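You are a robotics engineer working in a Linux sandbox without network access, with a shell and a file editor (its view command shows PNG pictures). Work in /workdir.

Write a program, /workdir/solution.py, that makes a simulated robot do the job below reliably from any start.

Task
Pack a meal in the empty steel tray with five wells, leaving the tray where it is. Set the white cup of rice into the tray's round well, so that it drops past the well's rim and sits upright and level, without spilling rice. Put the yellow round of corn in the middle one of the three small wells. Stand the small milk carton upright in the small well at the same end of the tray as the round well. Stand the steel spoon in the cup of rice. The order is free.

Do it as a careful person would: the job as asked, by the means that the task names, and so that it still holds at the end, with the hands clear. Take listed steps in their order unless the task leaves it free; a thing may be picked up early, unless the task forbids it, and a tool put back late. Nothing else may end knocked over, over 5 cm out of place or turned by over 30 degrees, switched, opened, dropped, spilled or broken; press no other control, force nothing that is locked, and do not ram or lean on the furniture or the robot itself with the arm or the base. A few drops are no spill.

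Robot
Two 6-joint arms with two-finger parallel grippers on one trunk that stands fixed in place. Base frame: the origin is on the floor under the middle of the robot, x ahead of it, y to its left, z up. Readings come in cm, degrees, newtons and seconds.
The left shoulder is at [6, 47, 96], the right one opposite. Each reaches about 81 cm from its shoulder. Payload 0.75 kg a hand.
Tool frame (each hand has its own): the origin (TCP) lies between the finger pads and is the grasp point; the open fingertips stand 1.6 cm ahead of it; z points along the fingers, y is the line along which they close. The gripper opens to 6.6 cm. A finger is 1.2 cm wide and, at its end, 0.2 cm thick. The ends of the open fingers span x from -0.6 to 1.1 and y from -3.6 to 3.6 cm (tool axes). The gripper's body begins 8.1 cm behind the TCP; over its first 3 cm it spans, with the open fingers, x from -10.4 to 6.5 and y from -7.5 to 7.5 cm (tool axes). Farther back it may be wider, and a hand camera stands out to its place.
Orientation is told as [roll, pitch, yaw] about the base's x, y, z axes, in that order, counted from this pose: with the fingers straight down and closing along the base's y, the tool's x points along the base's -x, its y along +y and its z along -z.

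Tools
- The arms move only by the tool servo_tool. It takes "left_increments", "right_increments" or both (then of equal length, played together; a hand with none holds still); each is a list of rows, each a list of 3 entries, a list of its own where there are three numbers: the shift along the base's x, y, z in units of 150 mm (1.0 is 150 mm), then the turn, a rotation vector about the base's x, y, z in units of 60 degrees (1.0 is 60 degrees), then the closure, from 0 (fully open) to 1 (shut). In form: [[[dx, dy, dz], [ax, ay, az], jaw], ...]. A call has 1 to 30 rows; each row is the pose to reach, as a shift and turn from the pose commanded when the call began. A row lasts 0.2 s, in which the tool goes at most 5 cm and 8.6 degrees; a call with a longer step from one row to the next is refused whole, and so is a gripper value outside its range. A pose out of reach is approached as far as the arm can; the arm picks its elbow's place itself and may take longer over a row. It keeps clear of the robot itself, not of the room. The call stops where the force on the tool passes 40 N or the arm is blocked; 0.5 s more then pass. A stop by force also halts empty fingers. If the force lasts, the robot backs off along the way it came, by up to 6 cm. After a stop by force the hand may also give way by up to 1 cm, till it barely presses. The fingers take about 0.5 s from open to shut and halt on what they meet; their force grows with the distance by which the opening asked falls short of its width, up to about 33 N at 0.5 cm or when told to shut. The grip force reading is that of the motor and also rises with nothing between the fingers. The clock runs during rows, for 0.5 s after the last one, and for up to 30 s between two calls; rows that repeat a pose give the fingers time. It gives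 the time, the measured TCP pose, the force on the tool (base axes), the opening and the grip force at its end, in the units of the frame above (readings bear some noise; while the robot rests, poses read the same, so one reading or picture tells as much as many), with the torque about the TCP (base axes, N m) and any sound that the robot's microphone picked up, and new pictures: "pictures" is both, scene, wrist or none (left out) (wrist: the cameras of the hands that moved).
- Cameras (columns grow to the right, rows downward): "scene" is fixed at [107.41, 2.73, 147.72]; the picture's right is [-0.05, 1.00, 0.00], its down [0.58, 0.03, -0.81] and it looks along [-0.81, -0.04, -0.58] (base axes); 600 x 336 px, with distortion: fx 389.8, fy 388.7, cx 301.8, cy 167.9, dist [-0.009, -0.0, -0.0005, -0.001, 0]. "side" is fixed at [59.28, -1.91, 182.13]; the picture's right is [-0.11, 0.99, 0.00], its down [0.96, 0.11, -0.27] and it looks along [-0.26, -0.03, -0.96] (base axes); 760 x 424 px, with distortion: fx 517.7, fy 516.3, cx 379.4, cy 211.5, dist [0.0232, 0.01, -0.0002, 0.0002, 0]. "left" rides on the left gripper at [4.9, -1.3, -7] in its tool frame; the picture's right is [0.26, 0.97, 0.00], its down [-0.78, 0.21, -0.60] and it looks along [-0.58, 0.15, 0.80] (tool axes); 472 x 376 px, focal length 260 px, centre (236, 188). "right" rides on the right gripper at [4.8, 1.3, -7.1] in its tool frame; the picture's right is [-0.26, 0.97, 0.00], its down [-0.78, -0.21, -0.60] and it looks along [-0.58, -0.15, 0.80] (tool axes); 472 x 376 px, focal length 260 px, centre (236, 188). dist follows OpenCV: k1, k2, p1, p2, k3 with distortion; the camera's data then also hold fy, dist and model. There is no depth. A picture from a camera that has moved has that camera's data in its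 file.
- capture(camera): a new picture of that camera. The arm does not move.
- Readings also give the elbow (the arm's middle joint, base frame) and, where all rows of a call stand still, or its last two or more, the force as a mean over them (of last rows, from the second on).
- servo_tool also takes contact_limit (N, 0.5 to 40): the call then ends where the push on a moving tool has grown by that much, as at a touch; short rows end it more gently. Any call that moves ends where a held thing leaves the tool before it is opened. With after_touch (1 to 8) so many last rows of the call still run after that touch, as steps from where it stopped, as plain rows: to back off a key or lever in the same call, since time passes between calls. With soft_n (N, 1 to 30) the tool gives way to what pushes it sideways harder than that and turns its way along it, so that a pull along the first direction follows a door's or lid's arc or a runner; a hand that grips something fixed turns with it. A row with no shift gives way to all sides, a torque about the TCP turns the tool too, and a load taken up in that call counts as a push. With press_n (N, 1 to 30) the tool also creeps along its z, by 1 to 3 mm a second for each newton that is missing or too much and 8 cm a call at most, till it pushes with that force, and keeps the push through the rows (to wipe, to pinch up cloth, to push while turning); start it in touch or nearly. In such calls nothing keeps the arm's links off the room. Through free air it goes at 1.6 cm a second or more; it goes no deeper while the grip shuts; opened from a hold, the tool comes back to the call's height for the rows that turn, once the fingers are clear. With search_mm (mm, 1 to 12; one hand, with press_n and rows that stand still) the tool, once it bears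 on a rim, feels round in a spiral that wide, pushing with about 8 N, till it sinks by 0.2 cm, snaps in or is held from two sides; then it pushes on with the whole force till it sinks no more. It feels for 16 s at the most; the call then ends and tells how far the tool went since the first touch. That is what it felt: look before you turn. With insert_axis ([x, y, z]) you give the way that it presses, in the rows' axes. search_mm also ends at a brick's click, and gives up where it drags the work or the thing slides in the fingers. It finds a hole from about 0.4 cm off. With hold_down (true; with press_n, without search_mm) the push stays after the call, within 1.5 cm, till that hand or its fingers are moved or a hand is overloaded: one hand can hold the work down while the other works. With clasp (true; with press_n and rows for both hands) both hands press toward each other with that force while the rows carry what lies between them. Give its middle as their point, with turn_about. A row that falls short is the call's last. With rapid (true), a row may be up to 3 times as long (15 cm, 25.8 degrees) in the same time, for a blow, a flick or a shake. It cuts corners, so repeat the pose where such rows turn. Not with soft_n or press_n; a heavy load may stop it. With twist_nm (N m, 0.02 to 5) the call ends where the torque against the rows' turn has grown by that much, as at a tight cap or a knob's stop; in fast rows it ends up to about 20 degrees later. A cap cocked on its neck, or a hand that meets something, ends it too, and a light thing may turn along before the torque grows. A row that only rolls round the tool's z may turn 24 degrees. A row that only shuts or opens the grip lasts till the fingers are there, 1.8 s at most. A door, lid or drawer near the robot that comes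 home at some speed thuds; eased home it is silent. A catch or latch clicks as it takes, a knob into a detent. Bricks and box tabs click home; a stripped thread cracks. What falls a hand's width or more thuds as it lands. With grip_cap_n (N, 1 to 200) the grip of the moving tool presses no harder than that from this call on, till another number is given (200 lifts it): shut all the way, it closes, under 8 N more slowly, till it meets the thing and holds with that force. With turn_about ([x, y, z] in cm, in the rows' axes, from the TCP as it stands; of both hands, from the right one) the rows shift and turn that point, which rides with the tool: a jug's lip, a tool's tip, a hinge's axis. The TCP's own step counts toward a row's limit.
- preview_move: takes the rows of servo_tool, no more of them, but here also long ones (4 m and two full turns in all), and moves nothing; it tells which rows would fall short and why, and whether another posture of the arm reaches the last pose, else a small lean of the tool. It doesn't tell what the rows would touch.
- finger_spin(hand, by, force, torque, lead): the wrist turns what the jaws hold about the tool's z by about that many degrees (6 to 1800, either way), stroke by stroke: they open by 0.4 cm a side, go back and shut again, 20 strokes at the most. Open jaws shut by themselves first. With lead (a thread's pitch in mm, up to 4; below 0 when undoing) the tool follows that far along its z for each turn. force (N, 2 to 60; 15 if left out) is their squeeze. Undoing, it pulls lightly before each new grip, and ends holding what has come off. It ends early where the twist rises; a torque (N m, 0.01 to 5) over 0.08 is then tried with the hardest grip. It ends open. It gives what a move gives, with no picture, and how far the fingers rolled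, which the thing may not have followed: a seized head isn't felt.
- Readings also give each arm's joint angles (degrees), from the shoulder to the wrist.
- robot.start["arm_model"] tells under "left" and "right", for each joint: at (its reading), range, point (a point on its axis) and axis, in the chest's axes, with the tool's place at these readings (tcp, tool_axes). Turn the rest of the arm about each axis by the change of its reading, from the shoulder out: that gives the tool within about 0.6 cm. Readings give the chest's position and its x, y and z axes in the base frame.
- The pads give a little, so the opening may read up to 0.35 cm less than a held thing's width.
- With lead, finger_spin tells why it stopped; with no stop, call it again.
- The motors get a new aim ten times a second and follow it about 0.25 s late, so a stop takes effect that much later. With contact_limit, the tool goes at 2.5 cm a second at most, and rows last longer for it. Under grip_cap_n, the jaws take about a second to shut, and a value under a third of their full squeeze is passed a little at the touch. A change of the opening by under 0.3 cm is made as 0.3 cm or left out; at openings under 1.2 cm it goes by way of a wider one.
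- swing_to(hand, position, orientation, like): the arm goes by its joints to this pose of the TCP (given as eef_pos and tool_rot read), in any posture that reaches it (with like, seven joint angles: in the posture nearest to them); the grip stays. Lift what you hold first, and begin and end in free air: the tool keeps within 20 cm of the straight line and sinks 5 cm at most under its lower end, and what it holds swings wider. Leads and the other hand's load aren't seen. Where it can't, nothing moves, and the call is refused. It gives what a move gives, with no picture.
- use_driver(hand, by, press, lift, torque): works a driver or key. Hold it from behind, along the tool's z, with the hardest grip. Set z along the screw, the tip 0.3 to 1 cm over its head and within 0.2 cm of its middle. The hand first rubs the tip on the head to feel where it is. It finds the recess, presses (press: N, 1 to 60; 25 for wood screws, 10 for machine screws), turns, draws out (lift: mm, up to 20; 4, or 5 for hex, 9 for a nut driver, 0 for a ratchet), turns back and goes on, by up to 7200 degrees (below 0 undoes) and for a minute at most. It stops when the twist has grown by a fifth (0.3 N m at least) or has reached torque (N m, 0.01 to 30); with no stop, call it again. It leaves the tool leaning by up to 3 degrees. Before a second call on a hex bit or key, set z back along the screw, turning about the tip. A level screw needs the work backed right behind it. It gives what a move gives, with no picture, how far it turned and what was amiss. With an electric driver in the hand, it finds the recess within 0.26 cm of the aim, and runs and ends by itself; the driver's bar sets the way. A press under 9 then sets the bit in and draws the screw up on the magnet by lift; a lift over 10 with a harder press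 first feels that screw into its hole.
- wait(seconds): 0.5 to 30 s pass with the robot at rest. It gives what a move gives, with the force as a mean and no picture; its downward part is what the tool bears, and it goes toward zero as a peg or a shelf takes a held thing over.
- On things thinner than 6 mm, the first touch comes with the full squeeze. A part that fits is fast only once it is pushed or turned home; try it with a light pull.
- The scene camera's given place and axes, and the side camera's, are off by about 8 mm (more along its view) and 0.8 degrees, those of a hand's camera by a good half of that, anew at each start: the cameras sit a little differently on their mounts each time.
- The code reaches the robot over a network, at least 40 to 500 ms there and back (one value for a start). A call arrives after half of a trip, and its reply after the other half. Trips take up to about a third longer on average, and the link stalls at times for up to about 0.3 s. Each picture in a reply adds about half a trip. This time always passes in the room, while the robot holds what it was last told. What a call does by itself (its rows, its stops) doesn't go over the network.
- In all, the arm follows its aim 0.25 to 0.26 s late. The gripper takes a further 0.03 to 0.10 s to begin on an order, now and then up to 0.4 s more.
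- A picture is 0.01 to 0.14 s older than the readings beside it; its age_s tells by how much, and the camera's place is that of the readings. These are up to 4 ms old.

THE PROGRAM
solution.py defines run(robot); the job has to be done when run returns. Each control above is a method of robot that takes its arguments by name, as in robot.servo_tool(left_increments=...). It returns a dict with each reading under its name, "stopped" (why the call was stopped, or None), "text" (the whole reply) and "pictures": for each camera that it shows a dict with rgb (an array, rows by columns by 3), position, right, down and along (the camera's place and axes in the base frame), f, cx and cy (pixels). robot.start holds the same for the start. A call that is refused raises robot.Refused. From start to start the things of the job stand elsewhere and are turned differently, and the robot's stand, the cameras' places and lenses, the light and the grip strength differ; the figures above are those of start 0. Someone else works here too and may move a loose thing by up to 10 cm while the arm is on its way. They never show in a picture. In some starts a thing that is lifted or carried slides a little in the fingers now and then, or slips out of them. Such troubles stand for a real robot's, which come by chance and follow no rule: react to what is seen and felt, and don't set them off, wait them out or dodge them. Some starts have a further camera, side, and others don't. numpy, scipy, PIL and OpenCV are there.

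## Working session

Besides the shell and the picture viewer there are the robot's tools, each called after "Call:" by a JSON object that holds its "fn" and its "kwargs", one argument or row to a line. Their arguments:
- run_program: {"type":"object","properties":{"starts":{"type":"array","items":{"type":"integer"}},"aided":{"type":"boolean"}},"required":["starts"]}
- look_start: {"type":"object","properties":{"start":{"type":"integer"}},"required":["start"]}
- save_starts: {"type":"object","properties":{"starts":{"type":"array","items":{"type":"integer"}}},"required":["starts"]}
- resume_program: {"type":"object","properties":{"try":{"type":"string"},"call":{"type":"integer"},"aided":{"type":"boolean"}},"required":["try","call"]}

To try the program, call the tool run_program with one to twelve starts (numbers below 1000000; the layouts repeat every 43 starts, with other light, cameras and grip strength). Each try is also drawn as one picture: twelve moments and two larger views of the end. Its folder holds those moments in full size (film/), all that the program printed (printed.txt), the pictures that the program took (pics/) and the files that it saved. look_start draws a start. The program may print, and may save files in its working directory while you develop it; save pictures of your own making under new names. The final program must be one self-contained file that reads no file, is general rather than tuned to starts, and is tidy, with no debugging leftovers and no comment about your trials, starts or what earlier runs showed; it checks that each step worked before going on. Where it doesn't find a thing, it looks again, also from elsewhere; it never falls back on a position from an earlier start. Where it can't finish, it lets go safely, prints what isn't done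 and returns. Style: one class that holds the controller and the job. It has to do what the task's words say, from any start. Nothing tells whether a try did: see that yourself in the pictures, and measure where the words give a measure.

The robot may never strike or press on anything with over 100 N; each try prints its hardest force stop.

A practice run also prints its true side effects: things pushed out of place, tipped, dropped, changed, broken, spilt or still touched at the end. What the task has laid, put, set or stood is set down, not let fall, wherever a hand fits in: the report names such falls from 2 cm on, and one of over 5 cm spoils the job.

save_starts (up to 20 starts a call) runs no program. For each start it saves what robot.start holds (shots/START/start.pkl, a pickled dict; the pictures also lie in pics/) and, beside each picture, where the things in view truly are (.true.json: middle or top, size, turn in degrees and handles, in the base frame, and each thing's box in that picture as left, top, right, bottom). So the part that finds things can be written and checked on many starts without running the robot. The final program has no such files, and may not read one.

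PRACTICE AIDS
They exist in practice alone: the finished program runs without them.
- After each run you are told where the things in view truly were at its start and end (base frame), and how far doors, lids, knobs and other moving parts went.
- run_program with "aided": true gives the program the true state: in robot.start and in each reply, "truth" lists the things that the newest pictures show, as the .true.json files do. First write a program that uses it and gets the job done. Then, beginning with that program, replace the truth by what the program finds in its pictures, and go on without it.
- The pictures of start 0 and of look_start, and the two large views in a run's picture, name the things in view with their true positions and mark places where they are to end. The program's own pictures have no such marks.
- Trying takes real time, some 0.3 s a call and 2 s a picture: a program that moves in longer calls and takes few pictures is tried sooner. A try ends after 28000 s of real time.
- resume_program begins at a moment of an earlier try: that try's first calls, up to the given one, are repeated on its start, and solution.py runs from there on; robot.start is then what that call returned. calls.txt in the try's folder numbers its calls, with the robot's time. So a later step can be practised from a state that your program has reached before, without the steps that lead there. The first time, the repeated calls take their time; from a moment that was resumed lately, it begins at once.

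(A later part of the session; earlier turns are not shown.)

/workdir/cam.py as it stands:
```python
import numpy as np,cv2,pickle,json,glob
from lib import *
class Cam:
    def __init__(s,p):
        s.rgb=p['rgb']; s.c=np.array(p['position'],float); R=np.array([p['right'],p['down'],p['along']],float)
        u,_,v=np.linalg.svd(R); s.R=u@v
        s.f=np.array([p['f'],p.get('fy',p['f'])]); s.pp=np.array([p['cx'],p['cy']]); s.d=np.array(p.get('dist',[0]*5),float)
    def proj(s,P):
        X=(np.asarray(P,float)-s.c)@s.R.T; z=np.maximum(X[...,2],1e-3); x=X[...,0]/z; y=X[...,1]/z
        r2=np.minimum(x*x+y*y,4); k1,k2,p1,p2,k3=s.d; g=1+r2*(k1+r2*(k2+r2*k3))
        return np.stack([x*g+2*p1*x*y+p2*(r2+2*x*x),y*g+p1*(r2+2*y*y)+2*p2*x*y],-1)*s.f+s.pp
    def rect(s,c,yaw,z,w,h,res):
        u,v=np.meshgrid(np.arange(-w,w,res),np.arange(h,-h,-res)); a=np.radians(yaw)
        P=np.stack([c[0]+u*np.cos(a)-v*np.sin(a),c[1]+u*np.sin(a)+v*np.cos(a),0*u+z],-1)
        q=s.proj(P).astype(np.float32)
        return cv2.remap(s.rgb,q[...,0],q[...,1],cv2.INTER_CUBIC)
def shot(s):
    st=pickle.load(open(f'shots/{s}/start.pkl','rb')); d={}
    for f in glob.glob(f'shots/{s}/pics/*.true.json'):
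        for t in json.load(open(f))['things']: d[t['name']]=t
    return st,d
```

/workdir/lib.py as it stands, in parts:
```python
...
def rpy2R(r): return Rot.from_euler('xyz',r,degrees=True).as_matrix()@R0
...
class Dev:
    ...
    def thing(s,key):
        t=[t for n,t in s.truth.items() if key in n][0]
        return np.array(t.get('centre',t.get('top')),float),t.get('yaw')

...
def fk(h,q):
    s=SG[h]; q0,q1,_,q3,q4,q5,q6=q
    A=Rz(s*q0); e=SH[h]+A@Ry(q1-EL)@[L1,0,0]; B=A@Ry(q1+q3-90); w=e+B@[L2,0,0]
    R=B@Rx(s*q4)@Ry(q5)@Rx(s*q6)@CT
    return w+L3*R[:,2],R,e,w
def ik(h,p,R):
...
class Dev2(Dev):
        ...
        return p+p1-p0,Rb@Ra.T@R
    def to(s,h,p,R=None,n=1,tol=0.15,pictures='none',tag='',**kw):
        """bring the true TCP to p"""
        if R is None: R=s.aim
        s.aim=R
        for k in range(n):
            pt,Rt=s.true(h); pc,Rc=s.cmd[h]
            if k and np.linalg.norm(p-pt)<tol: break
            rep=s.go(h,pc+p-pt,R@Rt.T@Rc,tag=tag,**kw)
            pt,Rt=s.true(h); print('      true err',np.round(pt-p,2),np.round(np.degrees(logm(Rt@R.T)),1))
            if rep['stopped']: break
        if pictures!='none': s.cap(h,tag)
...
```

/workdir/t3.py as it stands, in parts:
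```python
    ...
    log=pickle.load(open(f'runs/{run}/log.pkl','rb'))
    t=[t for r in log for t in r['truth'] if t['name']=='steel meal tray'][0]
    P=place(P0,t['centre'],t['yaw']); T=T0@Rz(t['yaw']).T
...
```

View /workdir/v/a.png

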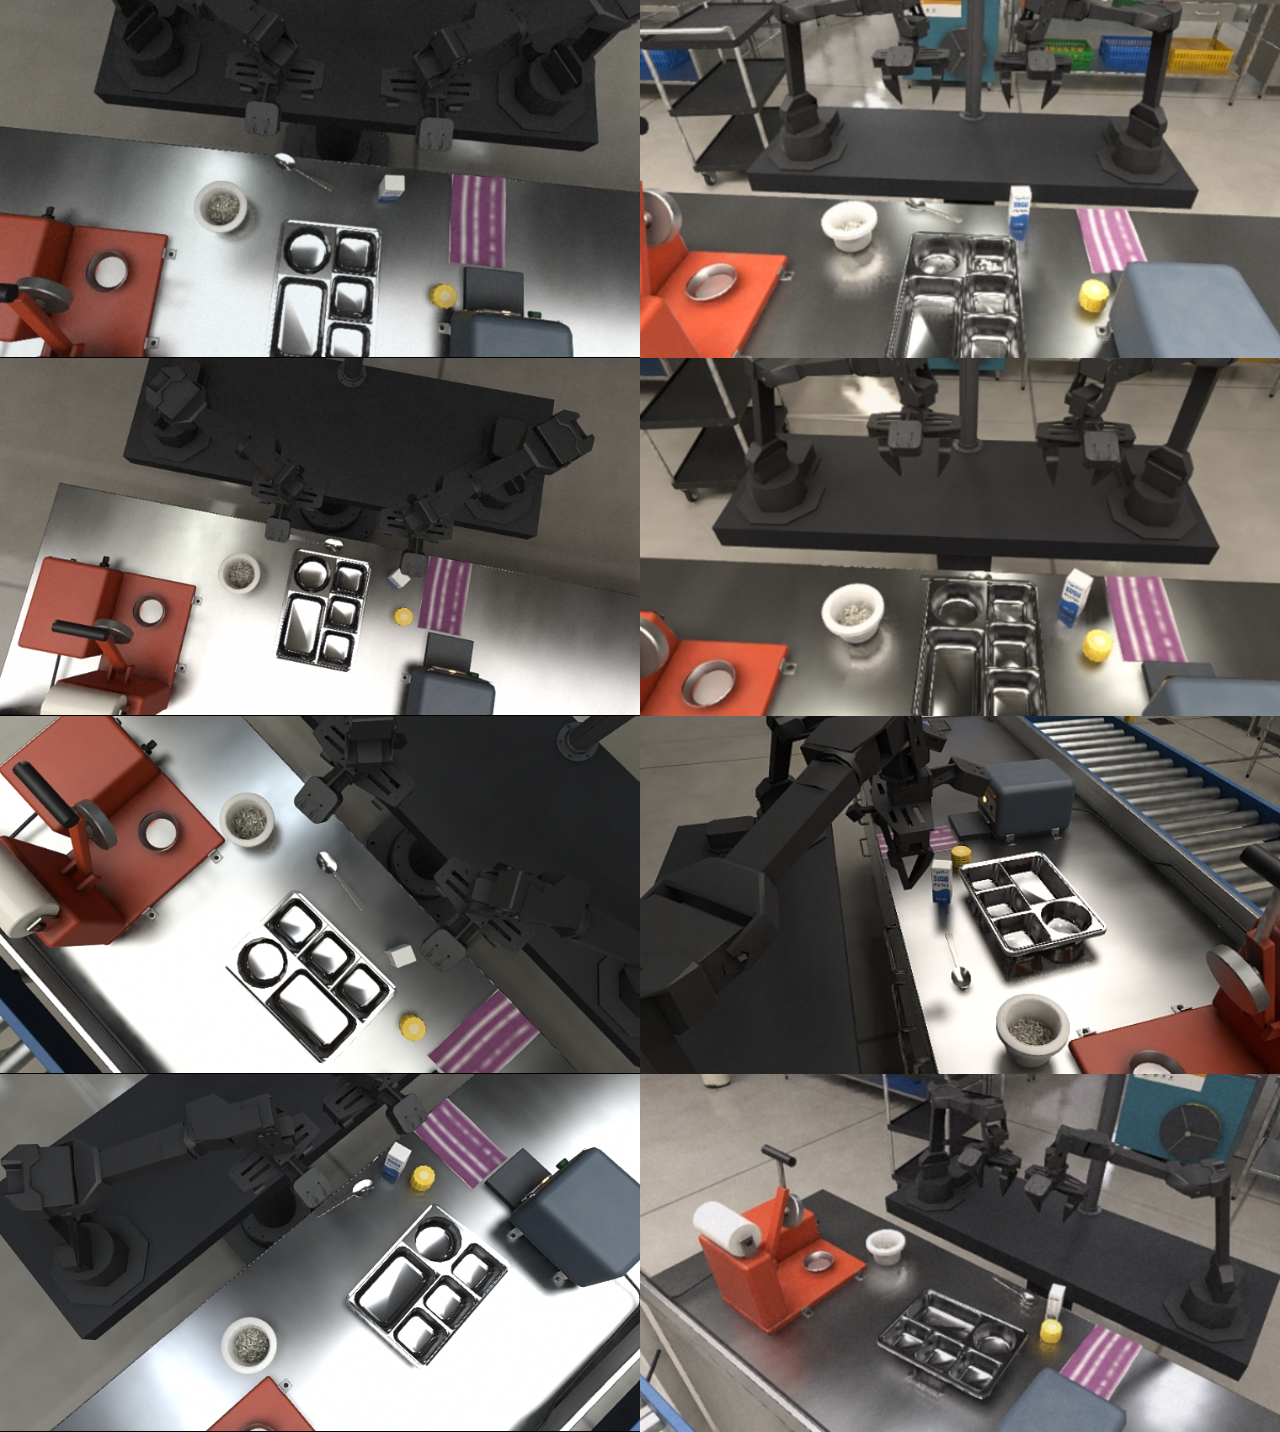

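```bash
cd /workdir; ls runs; python - <<'E'
from lib import *
import pickle
np.set_printoptions(linewidth=200,suppress=True)
for run,h in (('007_start9','left'),('006_start11','right')):
    log=pickle.load(open(f'runs/{run}/log.pkl','rb')); prev=None
    print(run)
    n=0
    for r in log:
        if 't' not in r: continue
        qc=ik(h,*r['cmd'][h]); qm=np.array(r[h+'_joint angles']); 
        p=np.array(r[h+'_eef_pos']); R=rpy2R(r[h+'_tool_rot']); qi=ik(h,p,R)
        if qc is None: continue
        I=[0,1,3,4,5,6]
        if prev is not None and np.abs(qc-prev).max()>0.05 and n<26:
            n+=1
            print(f"{r['tag'][:6]:6}",'dq',np.round((qc-prev)[I],1),'err',np.round((qi-qc)[I],2),'ik-q',np.round(np.abs(qi-qm).max(),2))
        prev=qc
E
```

```text
003_start0
004_start1
004_start11
004_start9
005_start11
006_start11
007_start9
007_start9
j      dq [ -4.1  28.  -15.5  28.7 -21.7  56.4] err [ 0.38 -0.62  0.92 -1.35  0.09  0.41] ik-q 0.19
pre    dq [  1.    2.3  16.8   2.8 -20.1  -7.9] err [ 0.11 -0.82  0.43 -1.31  0.    0.76] ik-q 0.09
pre    dq [ 0.2  0.2  0.5 -0.5  0.2 -0.2] err [ 0.09 -0.83  0.85 -0.79 -0.41  0.63] ik-q 0.1
near   dq [ 0.   2.8  2.7  1.  -4.6 -3.3] err [ 0.24 -1.02  0.86 -1.2  -0.5   0.78] ik-q 0.15
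press  dq [ 0.   0.4  0.3  0.2 -0.6 -0.4] err [ 0.23 -1.24  1.24 -1.16 -0.63  0.7 ] ik-q 0.22
press  dq [ 0.   0.4  0.3  0.2 -0.6 -0.4] err [ 0.26 -1.03  0.92 -1.19 -0.58  0.8 ] ik-q 0.14
press  dq [ 0.   0.4  0.3  0.2 -0.6 -0.4] err [ 0.21 -1.35  1.   -1.04 -0.41  0.71] ik-q 0.19
press  dq [ 0.   0.4  0.2  0.2 -0.6 -0.4] err [ 0.15 -1.83  0.93 -0.99 -0.09  0.81] ik-q 0.19
up     dq [  0.1  -7.3 -19.1  -5.4  23.8  14. ] err [ 0.15  1.73  1.13 -0.87 -0.41  0.51] ik-q 0.21
up     dq [-0.1 -2.3 -2.1  0.5  0.3  1.2] err [ 0.3   1.77  1.03 -1.18 -0.2   0.52] ik-q 0.12
j      dq [  14.7   12.   -12.9  -27.1  -43.4 -104.3] err [-0.39 -0.24  1.5   1.58 -0.04 -1.02] ik-q 0.19
j      dq [ 0.5  0.4 -0.5 -1.  -1.6 -3.7] err [-0.33 -0.35  1.58  1.66 -0.41 -1.45] ik-q 0.32
over   dq [ 1.7 -0.4 -0.9 -3.8 -2.4  4.5] err [-0.43  0.22  1.58  2.46 -0.18 -2.55] ik-q 0.15
over   dq [ 0.1 -0.9  0.6 -0.3 -0.6  0.7] err [-0.36  1.01  1.21  1.78 -0.04 -1.84] ik-q 0.45
in     dq [ -0.1  -1.9  11.8  -0.3 -10.6   0.5] err [-0.2   2.38  0.38  2.08  0.18 -2.11] ik-q 0.27
in     dq [-0.2 -0.8 -0.2  1.1  0.2 -1.3] err [-0.13  2.35  0.61  2.56 -0.17 -2.41] ik-q 0.22
sink   dq [ 0.   0.   1.1 -0.2 -1.1  0.2] err [-0.18  2.16  0.83  3.04 -0.4  -2.9 ] ik-q 0.22
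sink   dq [ 0.   0.1  1.  -0.2 -1.1  0.2] err [-0.15  2.01  0.8   2.86 -0.42 -2.71] ik-q 0.32
sink   dq [ 0.   0.1  1.  -0.2 -1.1  0.2] err [-0.16  1.86  0.65  3.   -0.31 -2.87] ik-q 0.35
sink   dq [ 0.   0.1  0.9 -0.2 -1.1  0.2] err [-0.16  1.75  0.44  3.16 -0.2  -3.05] ik-q 0.28
sink   dq [ 0.   0.1  0.9 -0.2 -1.   0.2] err [-0.16  1.61  0.54  3.34 -0.17 -3.24] ik-q 0.19
sink   dq [ 0.   0.2  0.8 -0.2 -1.   0.3] err [-0.18  1.39  0.34  3.56 -0.06 -3.49] ik-q 0.21
sink   dq [ 0.   0.2  0.8 -0.3 -1.   0.3] err [-0.18  1.23  0.58  3.79 -0.24 -3.74] ik-q 0.15
sink   dq [ 0.   0.2  0.8 -0.3 -1.   0.3] err [-0.18  0.99  0.71  4.37 -0.23 -4.36] ik-q 0.24
sink   dq [ 0.   0.2  0.7 -0.3 -1.   0.3] err [-0.23  0.73  0.56  4.84 -0.22 -4.84] ik-q 0.28
sink   dq [ 0.   0.3  0.7 -0.4 -0.9  0.4] err [-0.21  0.49  0.51  5.14 -0.13 -5.11] ik-q 0.23
006_start11
       dq [-13.3 -38.2  53.6   1.  -44.5 -50.8] err [-0.58  0.32 -0.59  0.92  1.05 -1.05] ik-q 0.16
cuploo dq [  0.4   3.3  14.1  -0.2 -19.    1.3] err [-1.55 -1.72 -0.37  3.    1.64 -3.81] ik-q 0.17
       dq [  6.   36.6 -43.5  -1.2  38.3   7. ] err [-0.41 -1.09  1.21  0.47 -0.16 -0.64] ik-q 0.14
       dq [-0.6 -0.3 -0.9  1.4  0.8 -1.6] err [-0.28 -0.72  1.05  0.66 -0.06 -0.37] ik-q 0.11
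at     dq [ -0.1   3.2   7.3  -0.1 -10.8  -0.5] err [-0.29 -1.24  0.3   0.75  0.46 -0.32] ik-q 0.18
at     dq [ 0.   0.6  0.7 -0.1 -0.6  0.1] err [-0.41 -1.16  0.14  0.98  0.59 -0.57] ik-q 0.1
shut   dq [ 0.1 -0.1  0.2 -0.2 -0.1  0.3] err [-0.46 -1.06  0.37  0.87  0.25 -0.63] ik-q 0.1
up     dq [ 0.  -4.3 -8.5  0.1 12.8  0.2] err [-0.53  1.27  0.71  0.88  0.14 -0.69] ik-q 0.11
up     dq [ 0.1 -2.1 -0.7  0.   0.2 -0.1] err [-0.53  1.43  0.52  0.9   0.44 -0.65] ik-q 0.14
down   dq [  0.    3.2   9.   -0.  -12.4  -0.1] err [-0.52 -0.89 -0.05  0.91  0.87 -0.57] ik-q 0.08
down   dq [-0.   2.8 -0.  -0.1 -0.3  0. ] err [-0.42 -1.54  0.49  0.95  0.16 -0.74] ik-q 0.15
off    dq [-0.1 -3.5 -8.3 -0.1 12.6  0.2] err [-0.25  0.83  1.2   0.76 -0.33 -0.51] ik-q 0.14
       dq [  0.9 -15.4  20.9  -3.2 -32.9   2.5] err [-0.74  0.67 -0.11  1.61  0.62 -1.77] ik-q 0.12
       dq [ 0.7  0.2  1.1 -1.6 -0.7  2.3] err [-0.81  0.34  0.03  2.03  0.49 -2.21] ik-q 0.14
at     dq [  0.1   5.5   6.7  -1.8 -11.8   2.3] err [-0.73 -1.58  0.34  2.77  0.47 -3.37] ik-q 0.14
at     dq [-0.1  2.1 -0.5 -0.5  0.   0.9] err [-0.59 -1.57  0.81  2.24  0.07 -2.51] ik-q 0.15
at     dq [-0.1 -0.1 -0.4  0.5  0.3 -0.8] err [-0.55 -1.42  1.25  1.86 -0.32 -1.83] ik-q 0.17
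shut   dq [-0.  -0.1 -0.4  0.4  0.4 -0.7] err [-0.53 -1.24  1.15  1.63  0.09 -1.97] ik-q 0.13
up     dq [-0.  -6.1 -7.8  1.7 13.4 -1.7] err [-0.53  1.08  0.69  1.55  0.38 -1.36] ik-q 0.17
up     dq [-0.  -2.3  0.3  0.1 -0.1 -0.6] err [-0.57  1.02  0.29  1.55  0.67 -1.38] ik-q 0.11
down   dq [  0.    5.2   8.5  -1.4 -13.6   1.8] err [-0.61 -1.33  0.3   2.06  0.59 -2.26] ik-q 0.22
down   dq [ 0.   2.7 -0.4 -0.5  0.1  0.8] err [-0.54 -1.69  0.75  1.72  0.17 -1.9 ] ik-q 0.24
off    dq [-0.  -5.4 -7.8  1.4 13.6 -2. ] err [-0.53  0.54  1.05  1.31 -0.16 -1.01] ik-q 0.22
       dq [  0.7  -7.4  15.8 -14.8 -29.6  14.6] err [-0.76  0.35  0.2   4.11  0.18 -4.13] ik-q 0.17
       dq [ 0.3  0.3  0.7 -4.1 -0.1  4.4] err [-0.96  0.02 -0.03  5.58  0.16 -6.07] ik-q 0.27
at     dq [  0.2   8.2   6.  -49.1  -9.8  50.5] err [-0.62 -1.54  0.27  4.33 -0.64 -4.63] ik-q 0.8
```

```bash
mkdir -p /workdir/src; cd /workdir; df -h . | tail -1
cat > src/1_geometry.py <<'E'
"""Packs a meal: cup of rice, corn and milk carton into their wells, the spoon into the cup.

Lengths are in cm, angles in degrees, poses are 4x4 matrices in the base frame.
Things are found by fitting their known shapes to the edges and colours of the pictures.
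Every picture of the tray also calibrates the cameras and the arms' joint readings.
"""
from types import SimpleNamespace as Record

import cv2
import numpy as np
from scipy.spatial.transform import Rotation

HANDS = ("left", "right")
COUNTER = 85.0


# ---------------------------------------------------------------- poses

def shift(x=0.0, y=0.0, z=0.0):
    xyz = np.stack(np.broadcast_arrays(x, y, z), -1)
    pose = np.tile(np.eye(4), xyz.shape[:-1] + (1, 1))
    pose[..., :3, 3] = xyz
    return pose


def spin(axis, angle):
    angle = np.radians(angle)
    i, j = {"x": (1, 2), "y": (2, 0), "z": (0, 1)}[axis]
    pose = np.tile(np.eye(4), np.shape(angle) + (1, 1))
    pose[..., i, i] = pose[..., j, j] = np.cos(angle)
    pose[..., j, i] = np.sin(angle)
    pose[..., i, j] = -np.sin(angle)
    return pose


def pose_of(six):
    """Pose from a shift and a rotation vector."""
    six = np.asarray(six, float)
    pose = shift(*np.moveaxis(six[..., :3], -1, 0))
    turns = Rotation.from_rotvec(np.radians(six[..., 3:]).reshape(-1, 3))
    pose[..., :3, :3] = turns.as_matrix().reshape(six.shape[:-1] + (3, 3))
    return pose


def step_between(a, b):
    """Shift and rotation vector, in base axes, that take pose a to pose b."""
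    turn = b[..., :3, :3] @ np.swapaxes(a[..., :3, :3], -1, -2)
    vector = Rotation.from_matrix(turn.reshape(-1, 3, 3)).as_rotvec()
    return np.concatenate([b[..., :3, 3] - a[..., :3, 3],
                           np.degrees(vector).reshape(turn.shape[:-1])], -1)


def stepped(pose, six):
    """The inverse of step_between: turn a pose about its own origin and shift it."""
    step = pose_of(six)
    moved = step @ pose
    moved[..., :3, 3] = pose[..., :3, 3] + step[..., :3, 3]
    return moved


def inverse(pose):
    return np.linalg.inv(pose)


def carry(pose, points):
    return points @ np.swapaxes(pose[..., :3, :3], -1, -2) + pose[..., None, :3, 3]


def standing(x, y, yaw=0.0, z=COUNTER):
    return shift(x, y, z) @ spin("z", yaw)


def yaw_of(pose):
    return np.degrees(np.arctan2(pose[..., 1, 0], pose[..., 0, 0]))


def angle_from_up(direction):
    return np.degrees(np.arccos(np.clip(direction[..., 2], -1, 1)))


def wrap(angle):
    return (angle + 180) % 360 - 180


def norm(vectors):
    return np.linalg.norm(vectors, axis=-1)


def grid(*axes):
    """All combinations of the values, as one flat array for each axis."""
    return [a.ravel() for a in np.meshgrid(*axes, indexing="ij")]


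# ---------------------------------------------------------------- the arms

SHOULDER = {"left": np.array([6.0, 47.0, 96.0]), "right": np.array([6.0, -47.0, 96.0])}
MIRROR = {"left": -1, "right": 1}
UPPER_ARM, FOREARM, HAND, ELBOW_CRANK = 30.59, 30.0, 20.0, 78.69
REACH = UPPER_ARM + FOREARM
JOINTS_LOW = np.array([-120, -100, 5, -115, 10, -168])
JOINTS_HIGH = np.array([120, 66, 175, 115, 121, 168])
POINTING_DOWN = spin("y", 180)
OPENING = 6.6
FINGERTIP = np.array([0.37, 0.0, 1.55])


def pointing(azimuth, tilt, roll=0.0):
    """Tool orientation whose fingers lean by tilt from straight down toward azimuth."""
    return spin("z", azimuth) @ spin("y", -np.asarray(tilt)) @ POINTING_DOWN @ spin("z", roll)


def forward(hand, joints):
    """Poses of the elbow, the wrist and the tool."""
    q = np.moveaxis(joints, -1, 0)
    m = MIRROR[hand]
    elbow = (shift(*SHOULDER[hand]) @ spin("z", m * q[0]) @ spin("y", q[1] - ELBOW_CRANK)
             @ shift(UPPER_ARM))
    wrist = elbow @ spin("y", q[2] - 90 + ELBOW_CRANK) @ shift(FOREARM)
    tool = (wrist @ spin("x", m * q[3]) @ spin("y", q[4]) @ spin("x", m * q[5])
            @ shift(HAND) @ spin("y", 90))
    return elbow, wrist, tool


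def wrist_point(tool):
    return tool[..., :3, 3] - HAND * tool[..., :3, 2]


def joints_for(hand, tool):
    """Joint angles for tool poses, and the reach that is to spare (below 0: not reachable)."""
    w = wrist_point(tool) - SHOULDER[hand]
    d = np.clip(norm(w), 1.0, REACH - 1e-3)
    azimuth = np.degrees(np.arctan2(w[..., 1], w[..., 0]))
    rise = np.arcsin(w[..., 2] / norm(w)) + np.arccos(
        (UPPER_ARM ** 2 + d ** 2 - FOREARM ** 2) / (2 * UPPER_ARM * d))
    bend = np.arccos((d ** 2 - UPPER_ARM ** 2 - FOREARM ** 2) / (2 * UPPER_ARM * FOREARM))
    r = spin("y", np.degrees(rise - bend)) @ spin("z", -azimuth) @ tool @ spin("y", -90)
    m = MIRROR[hand]
    joints = np.stack([m * azimuth, ELBOW_CRANK - np.degrees(rise),
                       np.degrees(bend) + 90 - ELBOW_CRANK,
                       m * np.degrees(np.arctan2(r[..., 1, 0], -r[..., 2, 0])),
                       np.degrees(np.arccos(np.clip(r[..., 0, 0], -1, 1))),
                       m * np.degrees(np.arctan2(r[..., 0, 1], r[..., 0, 2]))], -1)
    inside = np.minimum(joints - JOINTS_LOW, JOINTS_HIGH - joints).min(-1)
    return joints, np.minimum(REACH - 0.4 - norm(w), inside / 4)


def block(xs, ys, zs):
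    return np.stack(grid(xs, ys, zs), -1)


def finger_points(width, side):
    """Corners of one finger's sections, from its tip back to the gripper's body."""
    rows = []
    for back in (0, 0.7, 1.4, 2.2, 3, 4, 5, 6.5, 8):
        flare = min(back, 6.5)
        xs = np.linspace(-0.12 - 0.37 * flare, 0.85 + 0.2 * flare + 0.03 * flare ** 2, 2 + (back > 2))
        ys = side * (width / 2 + np.array([0.1 * back, 0.25 + 0.42 * flare]))
        rows.append(block(xs, ys, [FINGERTIP[2] - back]))
    return np.vstack(rows)


HAND_PARTS = [block([-2.5, 0, 2.5], np.linspace(-7.8, 7.8, 8), [-8.1, -10.5]),    # rail
              block([4, 6.6], [-2.8, 0, 2.8], [-7.2, -9.7]),                      # camera
              block([-10.6, -8, -5.5], [-2.7, 0, 2.7], [-10.5, -14.5]),           # motor
              block([-3.2, 3.2], [-3.2, 3.2], [-12.5, -15, -17.5, -20])]          # wrist


def finger_edges(width):
    """The edges of the fingers' ends that the hand's own camera sees."""
    lines = []
    for side in (-1, 1):
        y = width / 2
        for a, b in (((-0.11, y, 1.556), (0.84, y, 1.556)),
                     ((-0.11, y, 1.556), (-1.2, y + 0.28, -1.444)),
                     ((0.84, y + 0.24, 1.556), (1.445, y + 1.54, -1.444))):
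            lines.append(line_edge(np.multiply(a, (1, side, 1)), np.multiply(b, (1, side, 1)), 0.2))
    return np.vstack(lines)


E
cat > src/2_shapes.py <<'E'
# ---------------------------------------------------------------- shapes
# An edge is an array of rows (point, direction) in the thing's own frame, whose origin is
# the middle of its base.

def line_edge(a, b, step=0.4):
    a, b = np.asarray(a, float), np.asarray(b, float)
    count = max(1, round(norm(b - a) / step))
    points = a + (np.arange(count)[:, None] + 0.5) / count * (b - a)
    return np.hstack([points, np.tile((b - a) / norm(b - a), (count, 1))])


def oval_edge(x, y, z, a, b, step=0.4, start=0.0, end=360.0):
    count = max(1, round(np.radians(end - start) * (a + b) / 2 / step))
    t = np.radians(start + (np.arange(count) + 0.5) / count * (end - start))
    along = np.stack([-a * np.sin(t), b * np.cos(t), 0 * t], -1)
    points = np.stack([x + a * np.cos(t), y + b * np.sin(t), z + 0 * t], -1)
    return np.hstack([points, along / norm(along)[:, None]])


def rounded_edge(x, y, half_x, half_y, radius, z, step=0.6):
    parts = []
    corners = np.array([(1, 1), (-1, 1), (-1, -1), (1, -1)]) * (half_x - radius, half_y - radius)
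    for k, out in enumerate(np.array([(0, 1), (-1, 0), (0, -1), (1, 0)]) * radius):
        a, b = corners[k] + (x, y), corners[(k + 1) % 4] + (x, y)
        parts.append(oval_edge(*a, z, radius, radius, step, 90 * k, 90 * k + 90))
        if norm(b - a) > step:
            parts.append(line_edge((*(a + out), z), (*(b + out), z), step))
    return np.vstack(parts)


TRAY_HALF = (10.8, 14.8)
TRAY_LIP, TRAY_DECK, TRAY_FLOOR = 4.6, 4.3, 0.3
WELLS = {"round": (4.6, -8.6, 5.05, 5.05, 5.05),        # x, y, half sizes and corner radius
         "middle": (-5.4, 0.0, 4.3, 4.3, 1.7),          # of each well's mouth
         "corner": (-5.4, -9.3, 4.3, 4.4, 1.7),
         "spare": (-5.4, 9.3, 4.3, 4.4, 1.7),
         "large": (4.6, 5.4, 5.1, 8.3, 1.7)}
WELL_TAPER = 0.25
TRAY_EDGES = np.vstack([rounded_edge(*well, TRAY_DECK) for well in WELLS.values()]
                       + [rounded_edge(0, 0, *TRAY_HALF, 1.8, 4.5)])

CUP_HEIGHT, CUP_INSIDE, CUP_FLANGE, CUP_BASE = 7.0, 4.05, 5.38, 3.4
CORN_HEIGHT, CORN_RADIUS = 3.6, 2.4
CARTON = np.array([4.0, 3.2, 9.5])
SPOON_END = 7.6


def slab_distance(across, along):
    return np.hypot(np.maximum(across, 0), np.maximum(along, 0)) + np.minimum(np.maximum(across, along), 0)


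def rounded_distance(p, x, y, half_x, half_y, radius):
    return slab_distance(abs(p[..., 0] - x) - half_x + radius, abs(p[..., 1] - y) - half_y + radius) - radius


def box_distance(p, low, high):
    out = np.maximum(low - p, p - high)
    return slab_distance(slab_distance(out[..., 0], out[..., 1]), out[..., 2])


def tray_distance(p):
    z = p[..., 2]
    mouth = np.min([rounded_distance(p, *well) for well in WELLS.values()], 0)
    to_wall = -mouth - WELL_TAPER * np.clip(TRAY_DECK - z, 0, None)
    inside = np.minimum(slab_distance(to_wall, z - TRAY_DECK), z - TRAY_FLOOR)
    outline = rounded_distance(p, 0, 0, *TRAY_HALF, 1.8)
    return np.where(mouth < 0, inside, slab_distance(outline, z - TRAY_LIP))


def distance_to(name, p):
    """Signed distance from points, given in a thing's own frame, to that thing."""
    if name == "tray":
        return tray_distance(p)
    if name == "carton":
        return box_distance(p, CARTON * (-0.5, -0.5, 0), CARTON * (0.5, 0.5, 1))
    if name == "spoon":
        return box_distance(p, (-SPOON_END, -1.5, 0), (SPOON_END, 1.5, 1))
    radius, height = (CUP_FLANGE, CUP_HEIGHT) if name == "cup" else (CORN_RADIUS, CORN_HEIGHT)
    return slab_distance(norm(p[..., :2]) - radius, abs(p[..., 2] - height / 2) - height / 2)


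E
cat > src/3_pictures.py <<'E'
# ---------------------------------------------------------------- pictures
# A view is a record of one picture: its lens, its camera's pose and the maps drawn from it.

def camera_pose(picture):
    u, _, v = np.linalg.svd(np.array([picture[k] for k in ("right", "down", "along")], float).T)
    pose = shift(*picture["position"])
    pose[:3, :3] = u @ v
    return pose


def make_view(name, picture):
    rgb = np.asarray(picture["rgb"])[..., :3].astype(np.float32) / 255
    smooth = cv2.GaussianBlur(np.sqrt(rgb + 0.02), (0, 0), 0.8)
    gx, gy = cv2.Sobel(smooth, -1, 1, 0) / 8, cv2.Sobel(smooth, -1, 0, 1) / 8
    # Edges are kept with their angle doubled, so that it doesn't matter which side is brighter.
    edges = np.dstack([(gx * gx - gy * gy).mean(2), (2 * gx * gy).mean(2)])
    strength = np.sqrt(norm(edges)) + 1e-6
    angle = np.arctan2(edges[..., 1], edges[..., 0]) / 2
    faint = 0.004 + 1.5 * np.percentile(strength[rgb.min(2) < 0.95], 40)
    crest = cv2.Canny(*((strength * f(angle) * 1e4).astype(np.int16) for f in (np.cos, np.sin)),
                      faint * 4e3, faint * 6e3, L2gradient=True) > 0
    lines = edges * (crest / (strength ** 2 + faint ** 2))[..., None]
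    return Record(name=name, rgb=rgb, edges=edges, lines=lines.astype(np.float32), faint=faint,
                  given=camera_pose(picture), pose=camera_pose(picture),
                  focal=np.array([picture["f"], picture.get("fy", picture["f"])], float),
                  centre=np.array([picture["cx"], picture["cy"]], float),
                  lens=picture.get("dist", (0,) * 5), free=np.ones(rgb.shape[:2], np.float32))


def project(view, points):
    """Pixels and depths of points in the base frame."""
    p = (points - view.pose[:3, 3]) @ view.pose[:3, :3]
    depth = np.maximum(p[..., 2], 0.05)
    x, y = p[..., 0] / depth, p[..., 1] / depth
    if any(view.lens):
        k1, k2, p1, p2, k3 = view.lens
        r2 = np.minimum(x * x + y * y, 2.0)
        gain = 1 + r2 * (k1 + r2 * (k2 + r2 * k3))
        x, y = (x * gain + 2 * p1 * x * y + p2 * (r2 + 2 * x * x),
                y * gain + 2 * p2 * x * y + p1 * (r2 + 2 * y * y))
    return np.stack([x, y], -1) * view.focal + view.centre, depth


def sample(image, pixels):
    """The image's values at the pixels; zero outside it."""
    shape = pixels.shape[:-1]
    count = int(np.prod(shape))
    padded = np.zeros((count // 1024 + 1, 1024, 2), np.float32)
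    padded.reshape(-1, 2)[:count] = np.clip(pixels.reshape(-1, 2), -9999, 9999)
    values = cv2.remap(image, padded, None, cv2.INTER_LINEAR)
    return values.reshape(-1, *image.shape[2:])[:count].reshape(shape + image.shape[2:])


def cover(view, points, margin=0):
    """Marks the outline of the points as hidden in the view."""
    pixels, depth = project(view, points)
    pixels = np.clip(pixels[depth > 1.5], -3000, 3000).astype(np.int32)
    if len(pixels) > 2:
        outline = cv2.convexHull(pixels)
        cv2.fillConvexPoly(view.free, outline, 0)
        if margin:
            cv2.polylines(view.free, [outline], True, 0, 2 * margin)


def project_edges(view, pose, edge):
    """Base points, pixels, depths and unit normals in the picture of a thing's edges."""
    points = carry(pose, edge[:, :3])
    pixels, depth = project(view, points)
    along = project(view, carry(pose, edge[:, :3] + 0.02 * edge[:, 3:]))[0] - pixels
    along /= norm(along)[..., None] + 1e-9
    return points, pixels, depth, np.stack([along[..., 1], -along[..., 0]], -1)


def doubled(normal):
    x, y = normal[..., 0], normal[..., 1]
    return np.stack([x * x - y * y, 2 * x * y], -1)


def pixels_per_cm(view, pose):
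    return view.focal[0] / norm(pose[..., :3, 3].reshape(-1, 3).mean(0) - view.pose[:3, 3])


def edge_support(view, poses, edge, slack):
    """For each pose: the summed agreement of the edges with the picture, and the share in sight."""
    blur = float(np.clip(slack * pixels_per_cm(view, poses), 1.0, 12.0))
    field = cv2.GaussianBlur(view.lines * view.free[..., None], (0, 0), blur) * 2.5 * blur
    field /= np.maximum(norm(field), 1)[..., None]
    _, pixels, _, normal = project_edges(view, poses, edge)
    values = sample(np.dstack([field, view.free]), pixels)
    return (values[..., :2] * doubled(normal)).sum(-1).mean(-1), values[..., 2].mean(-1)


def fit_edges(views, edges_of, pose, covariance, slacks, start=None):
    """Moves a pose, within its covariance, till the thing's edges lie on those of the pictures.

    Returns the step (as for stepped) and its covariance. slacks are the widths, in cm, within
    which edges are sought, round by round.
    """
    step = np.zeros(6) if start is None else np.array(start, float)
    prior = np.linalg.inv(covariance + 1e-8 * np.eye(6))
    offsets = np.linspace(-2.5, 2.5, 31)
    window = np.exp(-offsets ** 2 / 2)
    for slack in np.repeat(slacks, 3):
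        now = stepped(pose, step)
        information, pull = prior.copy(), -prior @ step
        for view in views:
            points, pixels, depth, normal = project_edges(view, now, edges_of(view, now))
            width = np.maximum(slack * view.focal[0] / depth, 1.0)
            probes = pixels[:, None] + (width[:, None] * offsets)[..., None] * normal[:, None]
            square = np.maximum((sample(view.edges, probes) * doubled(normal)[:, None]).sum(-1), 0)
            clear = 2 * view.faint
            response = square / (np.sqrt(square) + 2 * clear) / clear * window * sample(view.free, probes)
            miss = width * (response @ offsets) / (response.sum(1) + 1e-9)
            found = response.sum(1) / window.sum() * np.sqrt(width)
            weight = found / (found + 0.5) * sample(view.free, pixels) / (3 * width ** 2)
            ray = (points - view.pose[:3, 3]) @ view.pose[:3, :3] / depth[:, None]
            across = np.column_stack([normal, -(normal * ray[:, :2]).sum(1)]) @ view.pose[:3, :3].T
            across *= view.focal[0] / depth[:, None]
            slope = np.hstack([across, np.radians(np.cross(points - now[:3, 3], across))])
            information += slope.T @ (slope * weight[:, None])
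            pull += slope.T @ (weight * miss)
        step = step + 1.3 * np.linalg.solve(information, pull)
    return step, np.linalg.inv(information)


def scatter(covariance, count):
    """Steps that fill a covariance, the first of them zero."""
    values, axes = np.linalg.eigh(covariance)
    draws = np.random.default_rng(0).standard_normal((count, 6))
    draws[0] = 0
    return draws * np.sqrt(np.maximum(values, 0)) @ axes.T


CELL = 0.25
MAP_X, MAP_Y = np.meshgrid(np.arange(22, 92, CELL), np.arange(-62, 54, CELL), indexing="ij")


def map_points(z):
    return np.dstack([MAP_X, MAP_Y, np.full_like(MAP_X, z)])


def edge_map(view, z):
    """The view's edges laid out on the level plane at height z, and what of it is in sight."""
    pixels, _ = project(view, map_points(z))
    free = sample(cv2.erode(view.free, np.ones((5, 5)), borderValue=0), pixels)
    source = cv2.GaussianBlur(np.sqrt(view.rgb + 0.02), (0, 0), 0.7)
    flat = sample(source, pixels)
    gx, gy = cv2.Sobel(flat, -1, 0, 1) / 8, cv2.Sobel(flat, -1, 1, 0) / 8
    edges = np.dstack([(gx * gx - gy * gy).mean(2), (2 * gx * gy).mean(2)])
    return edges * (free / (norm(edges) + (2 * view.faint) ** 2))[..., None], free


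def match_map(field, edge, yaws, slack):
    """Agreement of a flat outline with an edge map, for each yaw and cell."""
    field = cv2.GaussianBlur(field.astype(np.float32), (0, 0), slack / CELL)
    half = int(norm(edge[:, :2]).max() / CELL) + 2
    scores = []
    for yaw in yaws:
        turn = spin("z", yaw)[:2, :2]
        cells = np.round(edge[:, :2] @ turn.T / CELL).astype(int) + half
        pattern = np.zeros((2 * half + 1, 2 * half + 1, 2), np.float32)
        np.add.at(pattern, tuple(cells.T), -doubled(edge[:, 3:5] @ turn.T) / len(edge))
        scores.append(sum(cv2.filter2D(field[..., k], -1, pattern[..., k], borderType=cv2.BORDER_CONSTANT)
                          for k in (0, 1)))
    return np.array(scores)


def peaks(scores, yaws, count, apart):
    """The best cells of match_map that lie apart: (x, y, yaw, score) for each."""
    best, which = scores.max(0), scores.argmax(0)
    found = []
    for _ in range(count):
        cell = np.unravel_index(best.argmax(), best.shape)
        found.append((MAP_X[cell], MAP_Y[cell], yaws[which[cell]], best[cell]))
        best[np.hypot(MAP_X - MAP_X[cell], MAP_Y - MAP_Y[cell]) < apart] = -np.inf
    return found


E
cat > build.sh <<'E'
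cd /workdir; cat src/*.py > meal.py
E
sh build.sh; cat > t10.py <<'E'
from meal import *
import time
from cam import shot
import lib
rng=np.random.default_rng(0)
for h in HANDS:
    q=np.array([50,10,70,20,60,40.]); T=forward(h,q)[2]; p,R,_,_=lib.fk(h,np.insert(q,2,0)); print(abs(T[:3,3]-p).max(),abs(T[:3,:3]-R).max(),joints_for(h,T))
print(abs(pointing(30,20,50)[:3,:3]-lib.tool(30,20,50)).max())
yaws=np.arange(0,360,5)
for s in range(0,33):
    st,d=shot(s); t=d['steel meal tray']; out=[]
    for n in ('scene','side','left','right'):
        t0=time.time(); v=make_view(n,st['pictures'][n]); f,free=edge_map(v,COUNTER+TRAY_DECK)
        pk=peaks(match_map(f,TRAY_EDGES,yaws,0.3),yaws,2,3); x,y,a,sc=pk[0]
        out.append(f"{n[:2]} {np.hypot(x-t['centre'][0],y-t['centre'][1]):4.1f} {wrap(a-t['yaw']):4.0f} {sc:.2f}/{pk[1][3]:.2f}")
    print(s,' | '.join(out),round(time.time()-t0,2),round(v.faint,4))
E
python t10.py
```

```text
/dev/vda        252G  1.7G   80G   3% /
7.105427357601002e-15 1.3877787807814457e-16 (array([50., 10., 70., 20., 60., 40.]), np.float64(7.373836008073795))
7.105427357601002e-15 1.3877787807814457e-16 (array([50., 10., 70., 20., 60., 40.]), np.float64(7.373836008073795))
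2.220446049250313e-16
0 sc  1.4    0 0.33/0.27 | si  1.2    0 0.54/0.33 | le 10.0  175 0.28/0.26 | ri 12.1    5 0.21/0.20 0.79 0.0124
1 sc  0.3    0 0.41/0.29 | si  1.4    0 0.64/0.36 | le  1.3    0 0.31/0.26 | ri  1.2    0 0.30/0.23 0.84 0.0112
2 sc  2.1   -3 0.59/0.33 | si  0.2   -3 0.63/0.39 | le  2.3    2 0.28/0.20 | ri  3.1   -3 0.28/0.28 0.74 0.0074
3 sc  0.6   -1 0.49/0.32 | si  0.2   -1 0.67/0.40 | le  2.8   -1 0.34/0.28 | ri  1.2    4 0.28/0.24 0.78 0.009
4 sc  1.3    0 0.48/0.30 | si  1.2    0 0.65/0.38 | le  1.2    5 0.24/0.19 | ri  3.0   -5 0.25/0.20 0.74 0.0117
5 sc  2.3    0 0.58/0.32 | si  0.5    0 0.65/0.41 | le 55.2  170 0.13/0.12 | ri 12.6    0 0.23/0.21 0.76 0.0104
6 sc  1.1    1 0.63/0.33 | si  0.2    1 0.65/0.37 | le  2.7    6 0.43/0.27 | ri  5.7 -179 0.26/0.19 0.79 0.0118
7 sc  2.6   -1 0.35/0.25 | si  1.2   -1 0.64/0.40 | le  3.7   -6 0.32/0.32 | ri 15.4  -91 0.24/0.18 0.83 0.0079
8 sc  0.6    1 0.41/0.25 | si  0.2    1 0.66/0.38 | le  2.7    1 0.27/0.21 | ri 13.7   -4 0.21/0.20 0.81 0.0078
9 sc  0.6    0 0.36/0.27 | si  1.1    0 0.62/0.38 | le 12.6 -180 0.24/0.24 | ri  0.8    0 0.18/0.17 0.84 0.0101
10 sc  0.8    0 0.44/0.24 | si  1.0    0 0.59/0.35 | le  2.0    5 0.22/0.20 | ri  2.1    5 0.36/0.24 0.65 0.0118
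11 sc  1.0    0 0.51/0.30 | si  0.4    0 0.61/0.35 | le  1.8    0 0.27/0.22 | ri  0.6    0 0.29/0.25 0.66 0.01
12 sc  2.3    0 0.43/0.28 | si  0.8    0 0.44/0.29 | le  1.0    0 0.30/0.26 | ri  8.9 -175 0.21/0.20 0.68 0.0103
13 sc  1.1   -3 0.59/0.38 | si  1.9   -3 0.59/0.41 | le  1.8   -3 0.42/0.35 | ri  3.0    2 0.22/0.17 0.64 0.0087
14 sc  1.1    0 0.51/0.29 | si  0.3    0 0.60/0.35 | le  1.9    0 0.22/0.20 | ri 12.3    0 0.24/0.21 0.67 0.009Traceback (most recent call last):
  File "/workdir/t10.py", line 11, in <module>
    st,d=shot(s); t=d['steel meal tray']; out=[]
                    ~^^^^^^^^^^^^^^^^^^^
KeyError: 'steel meal tray'
```

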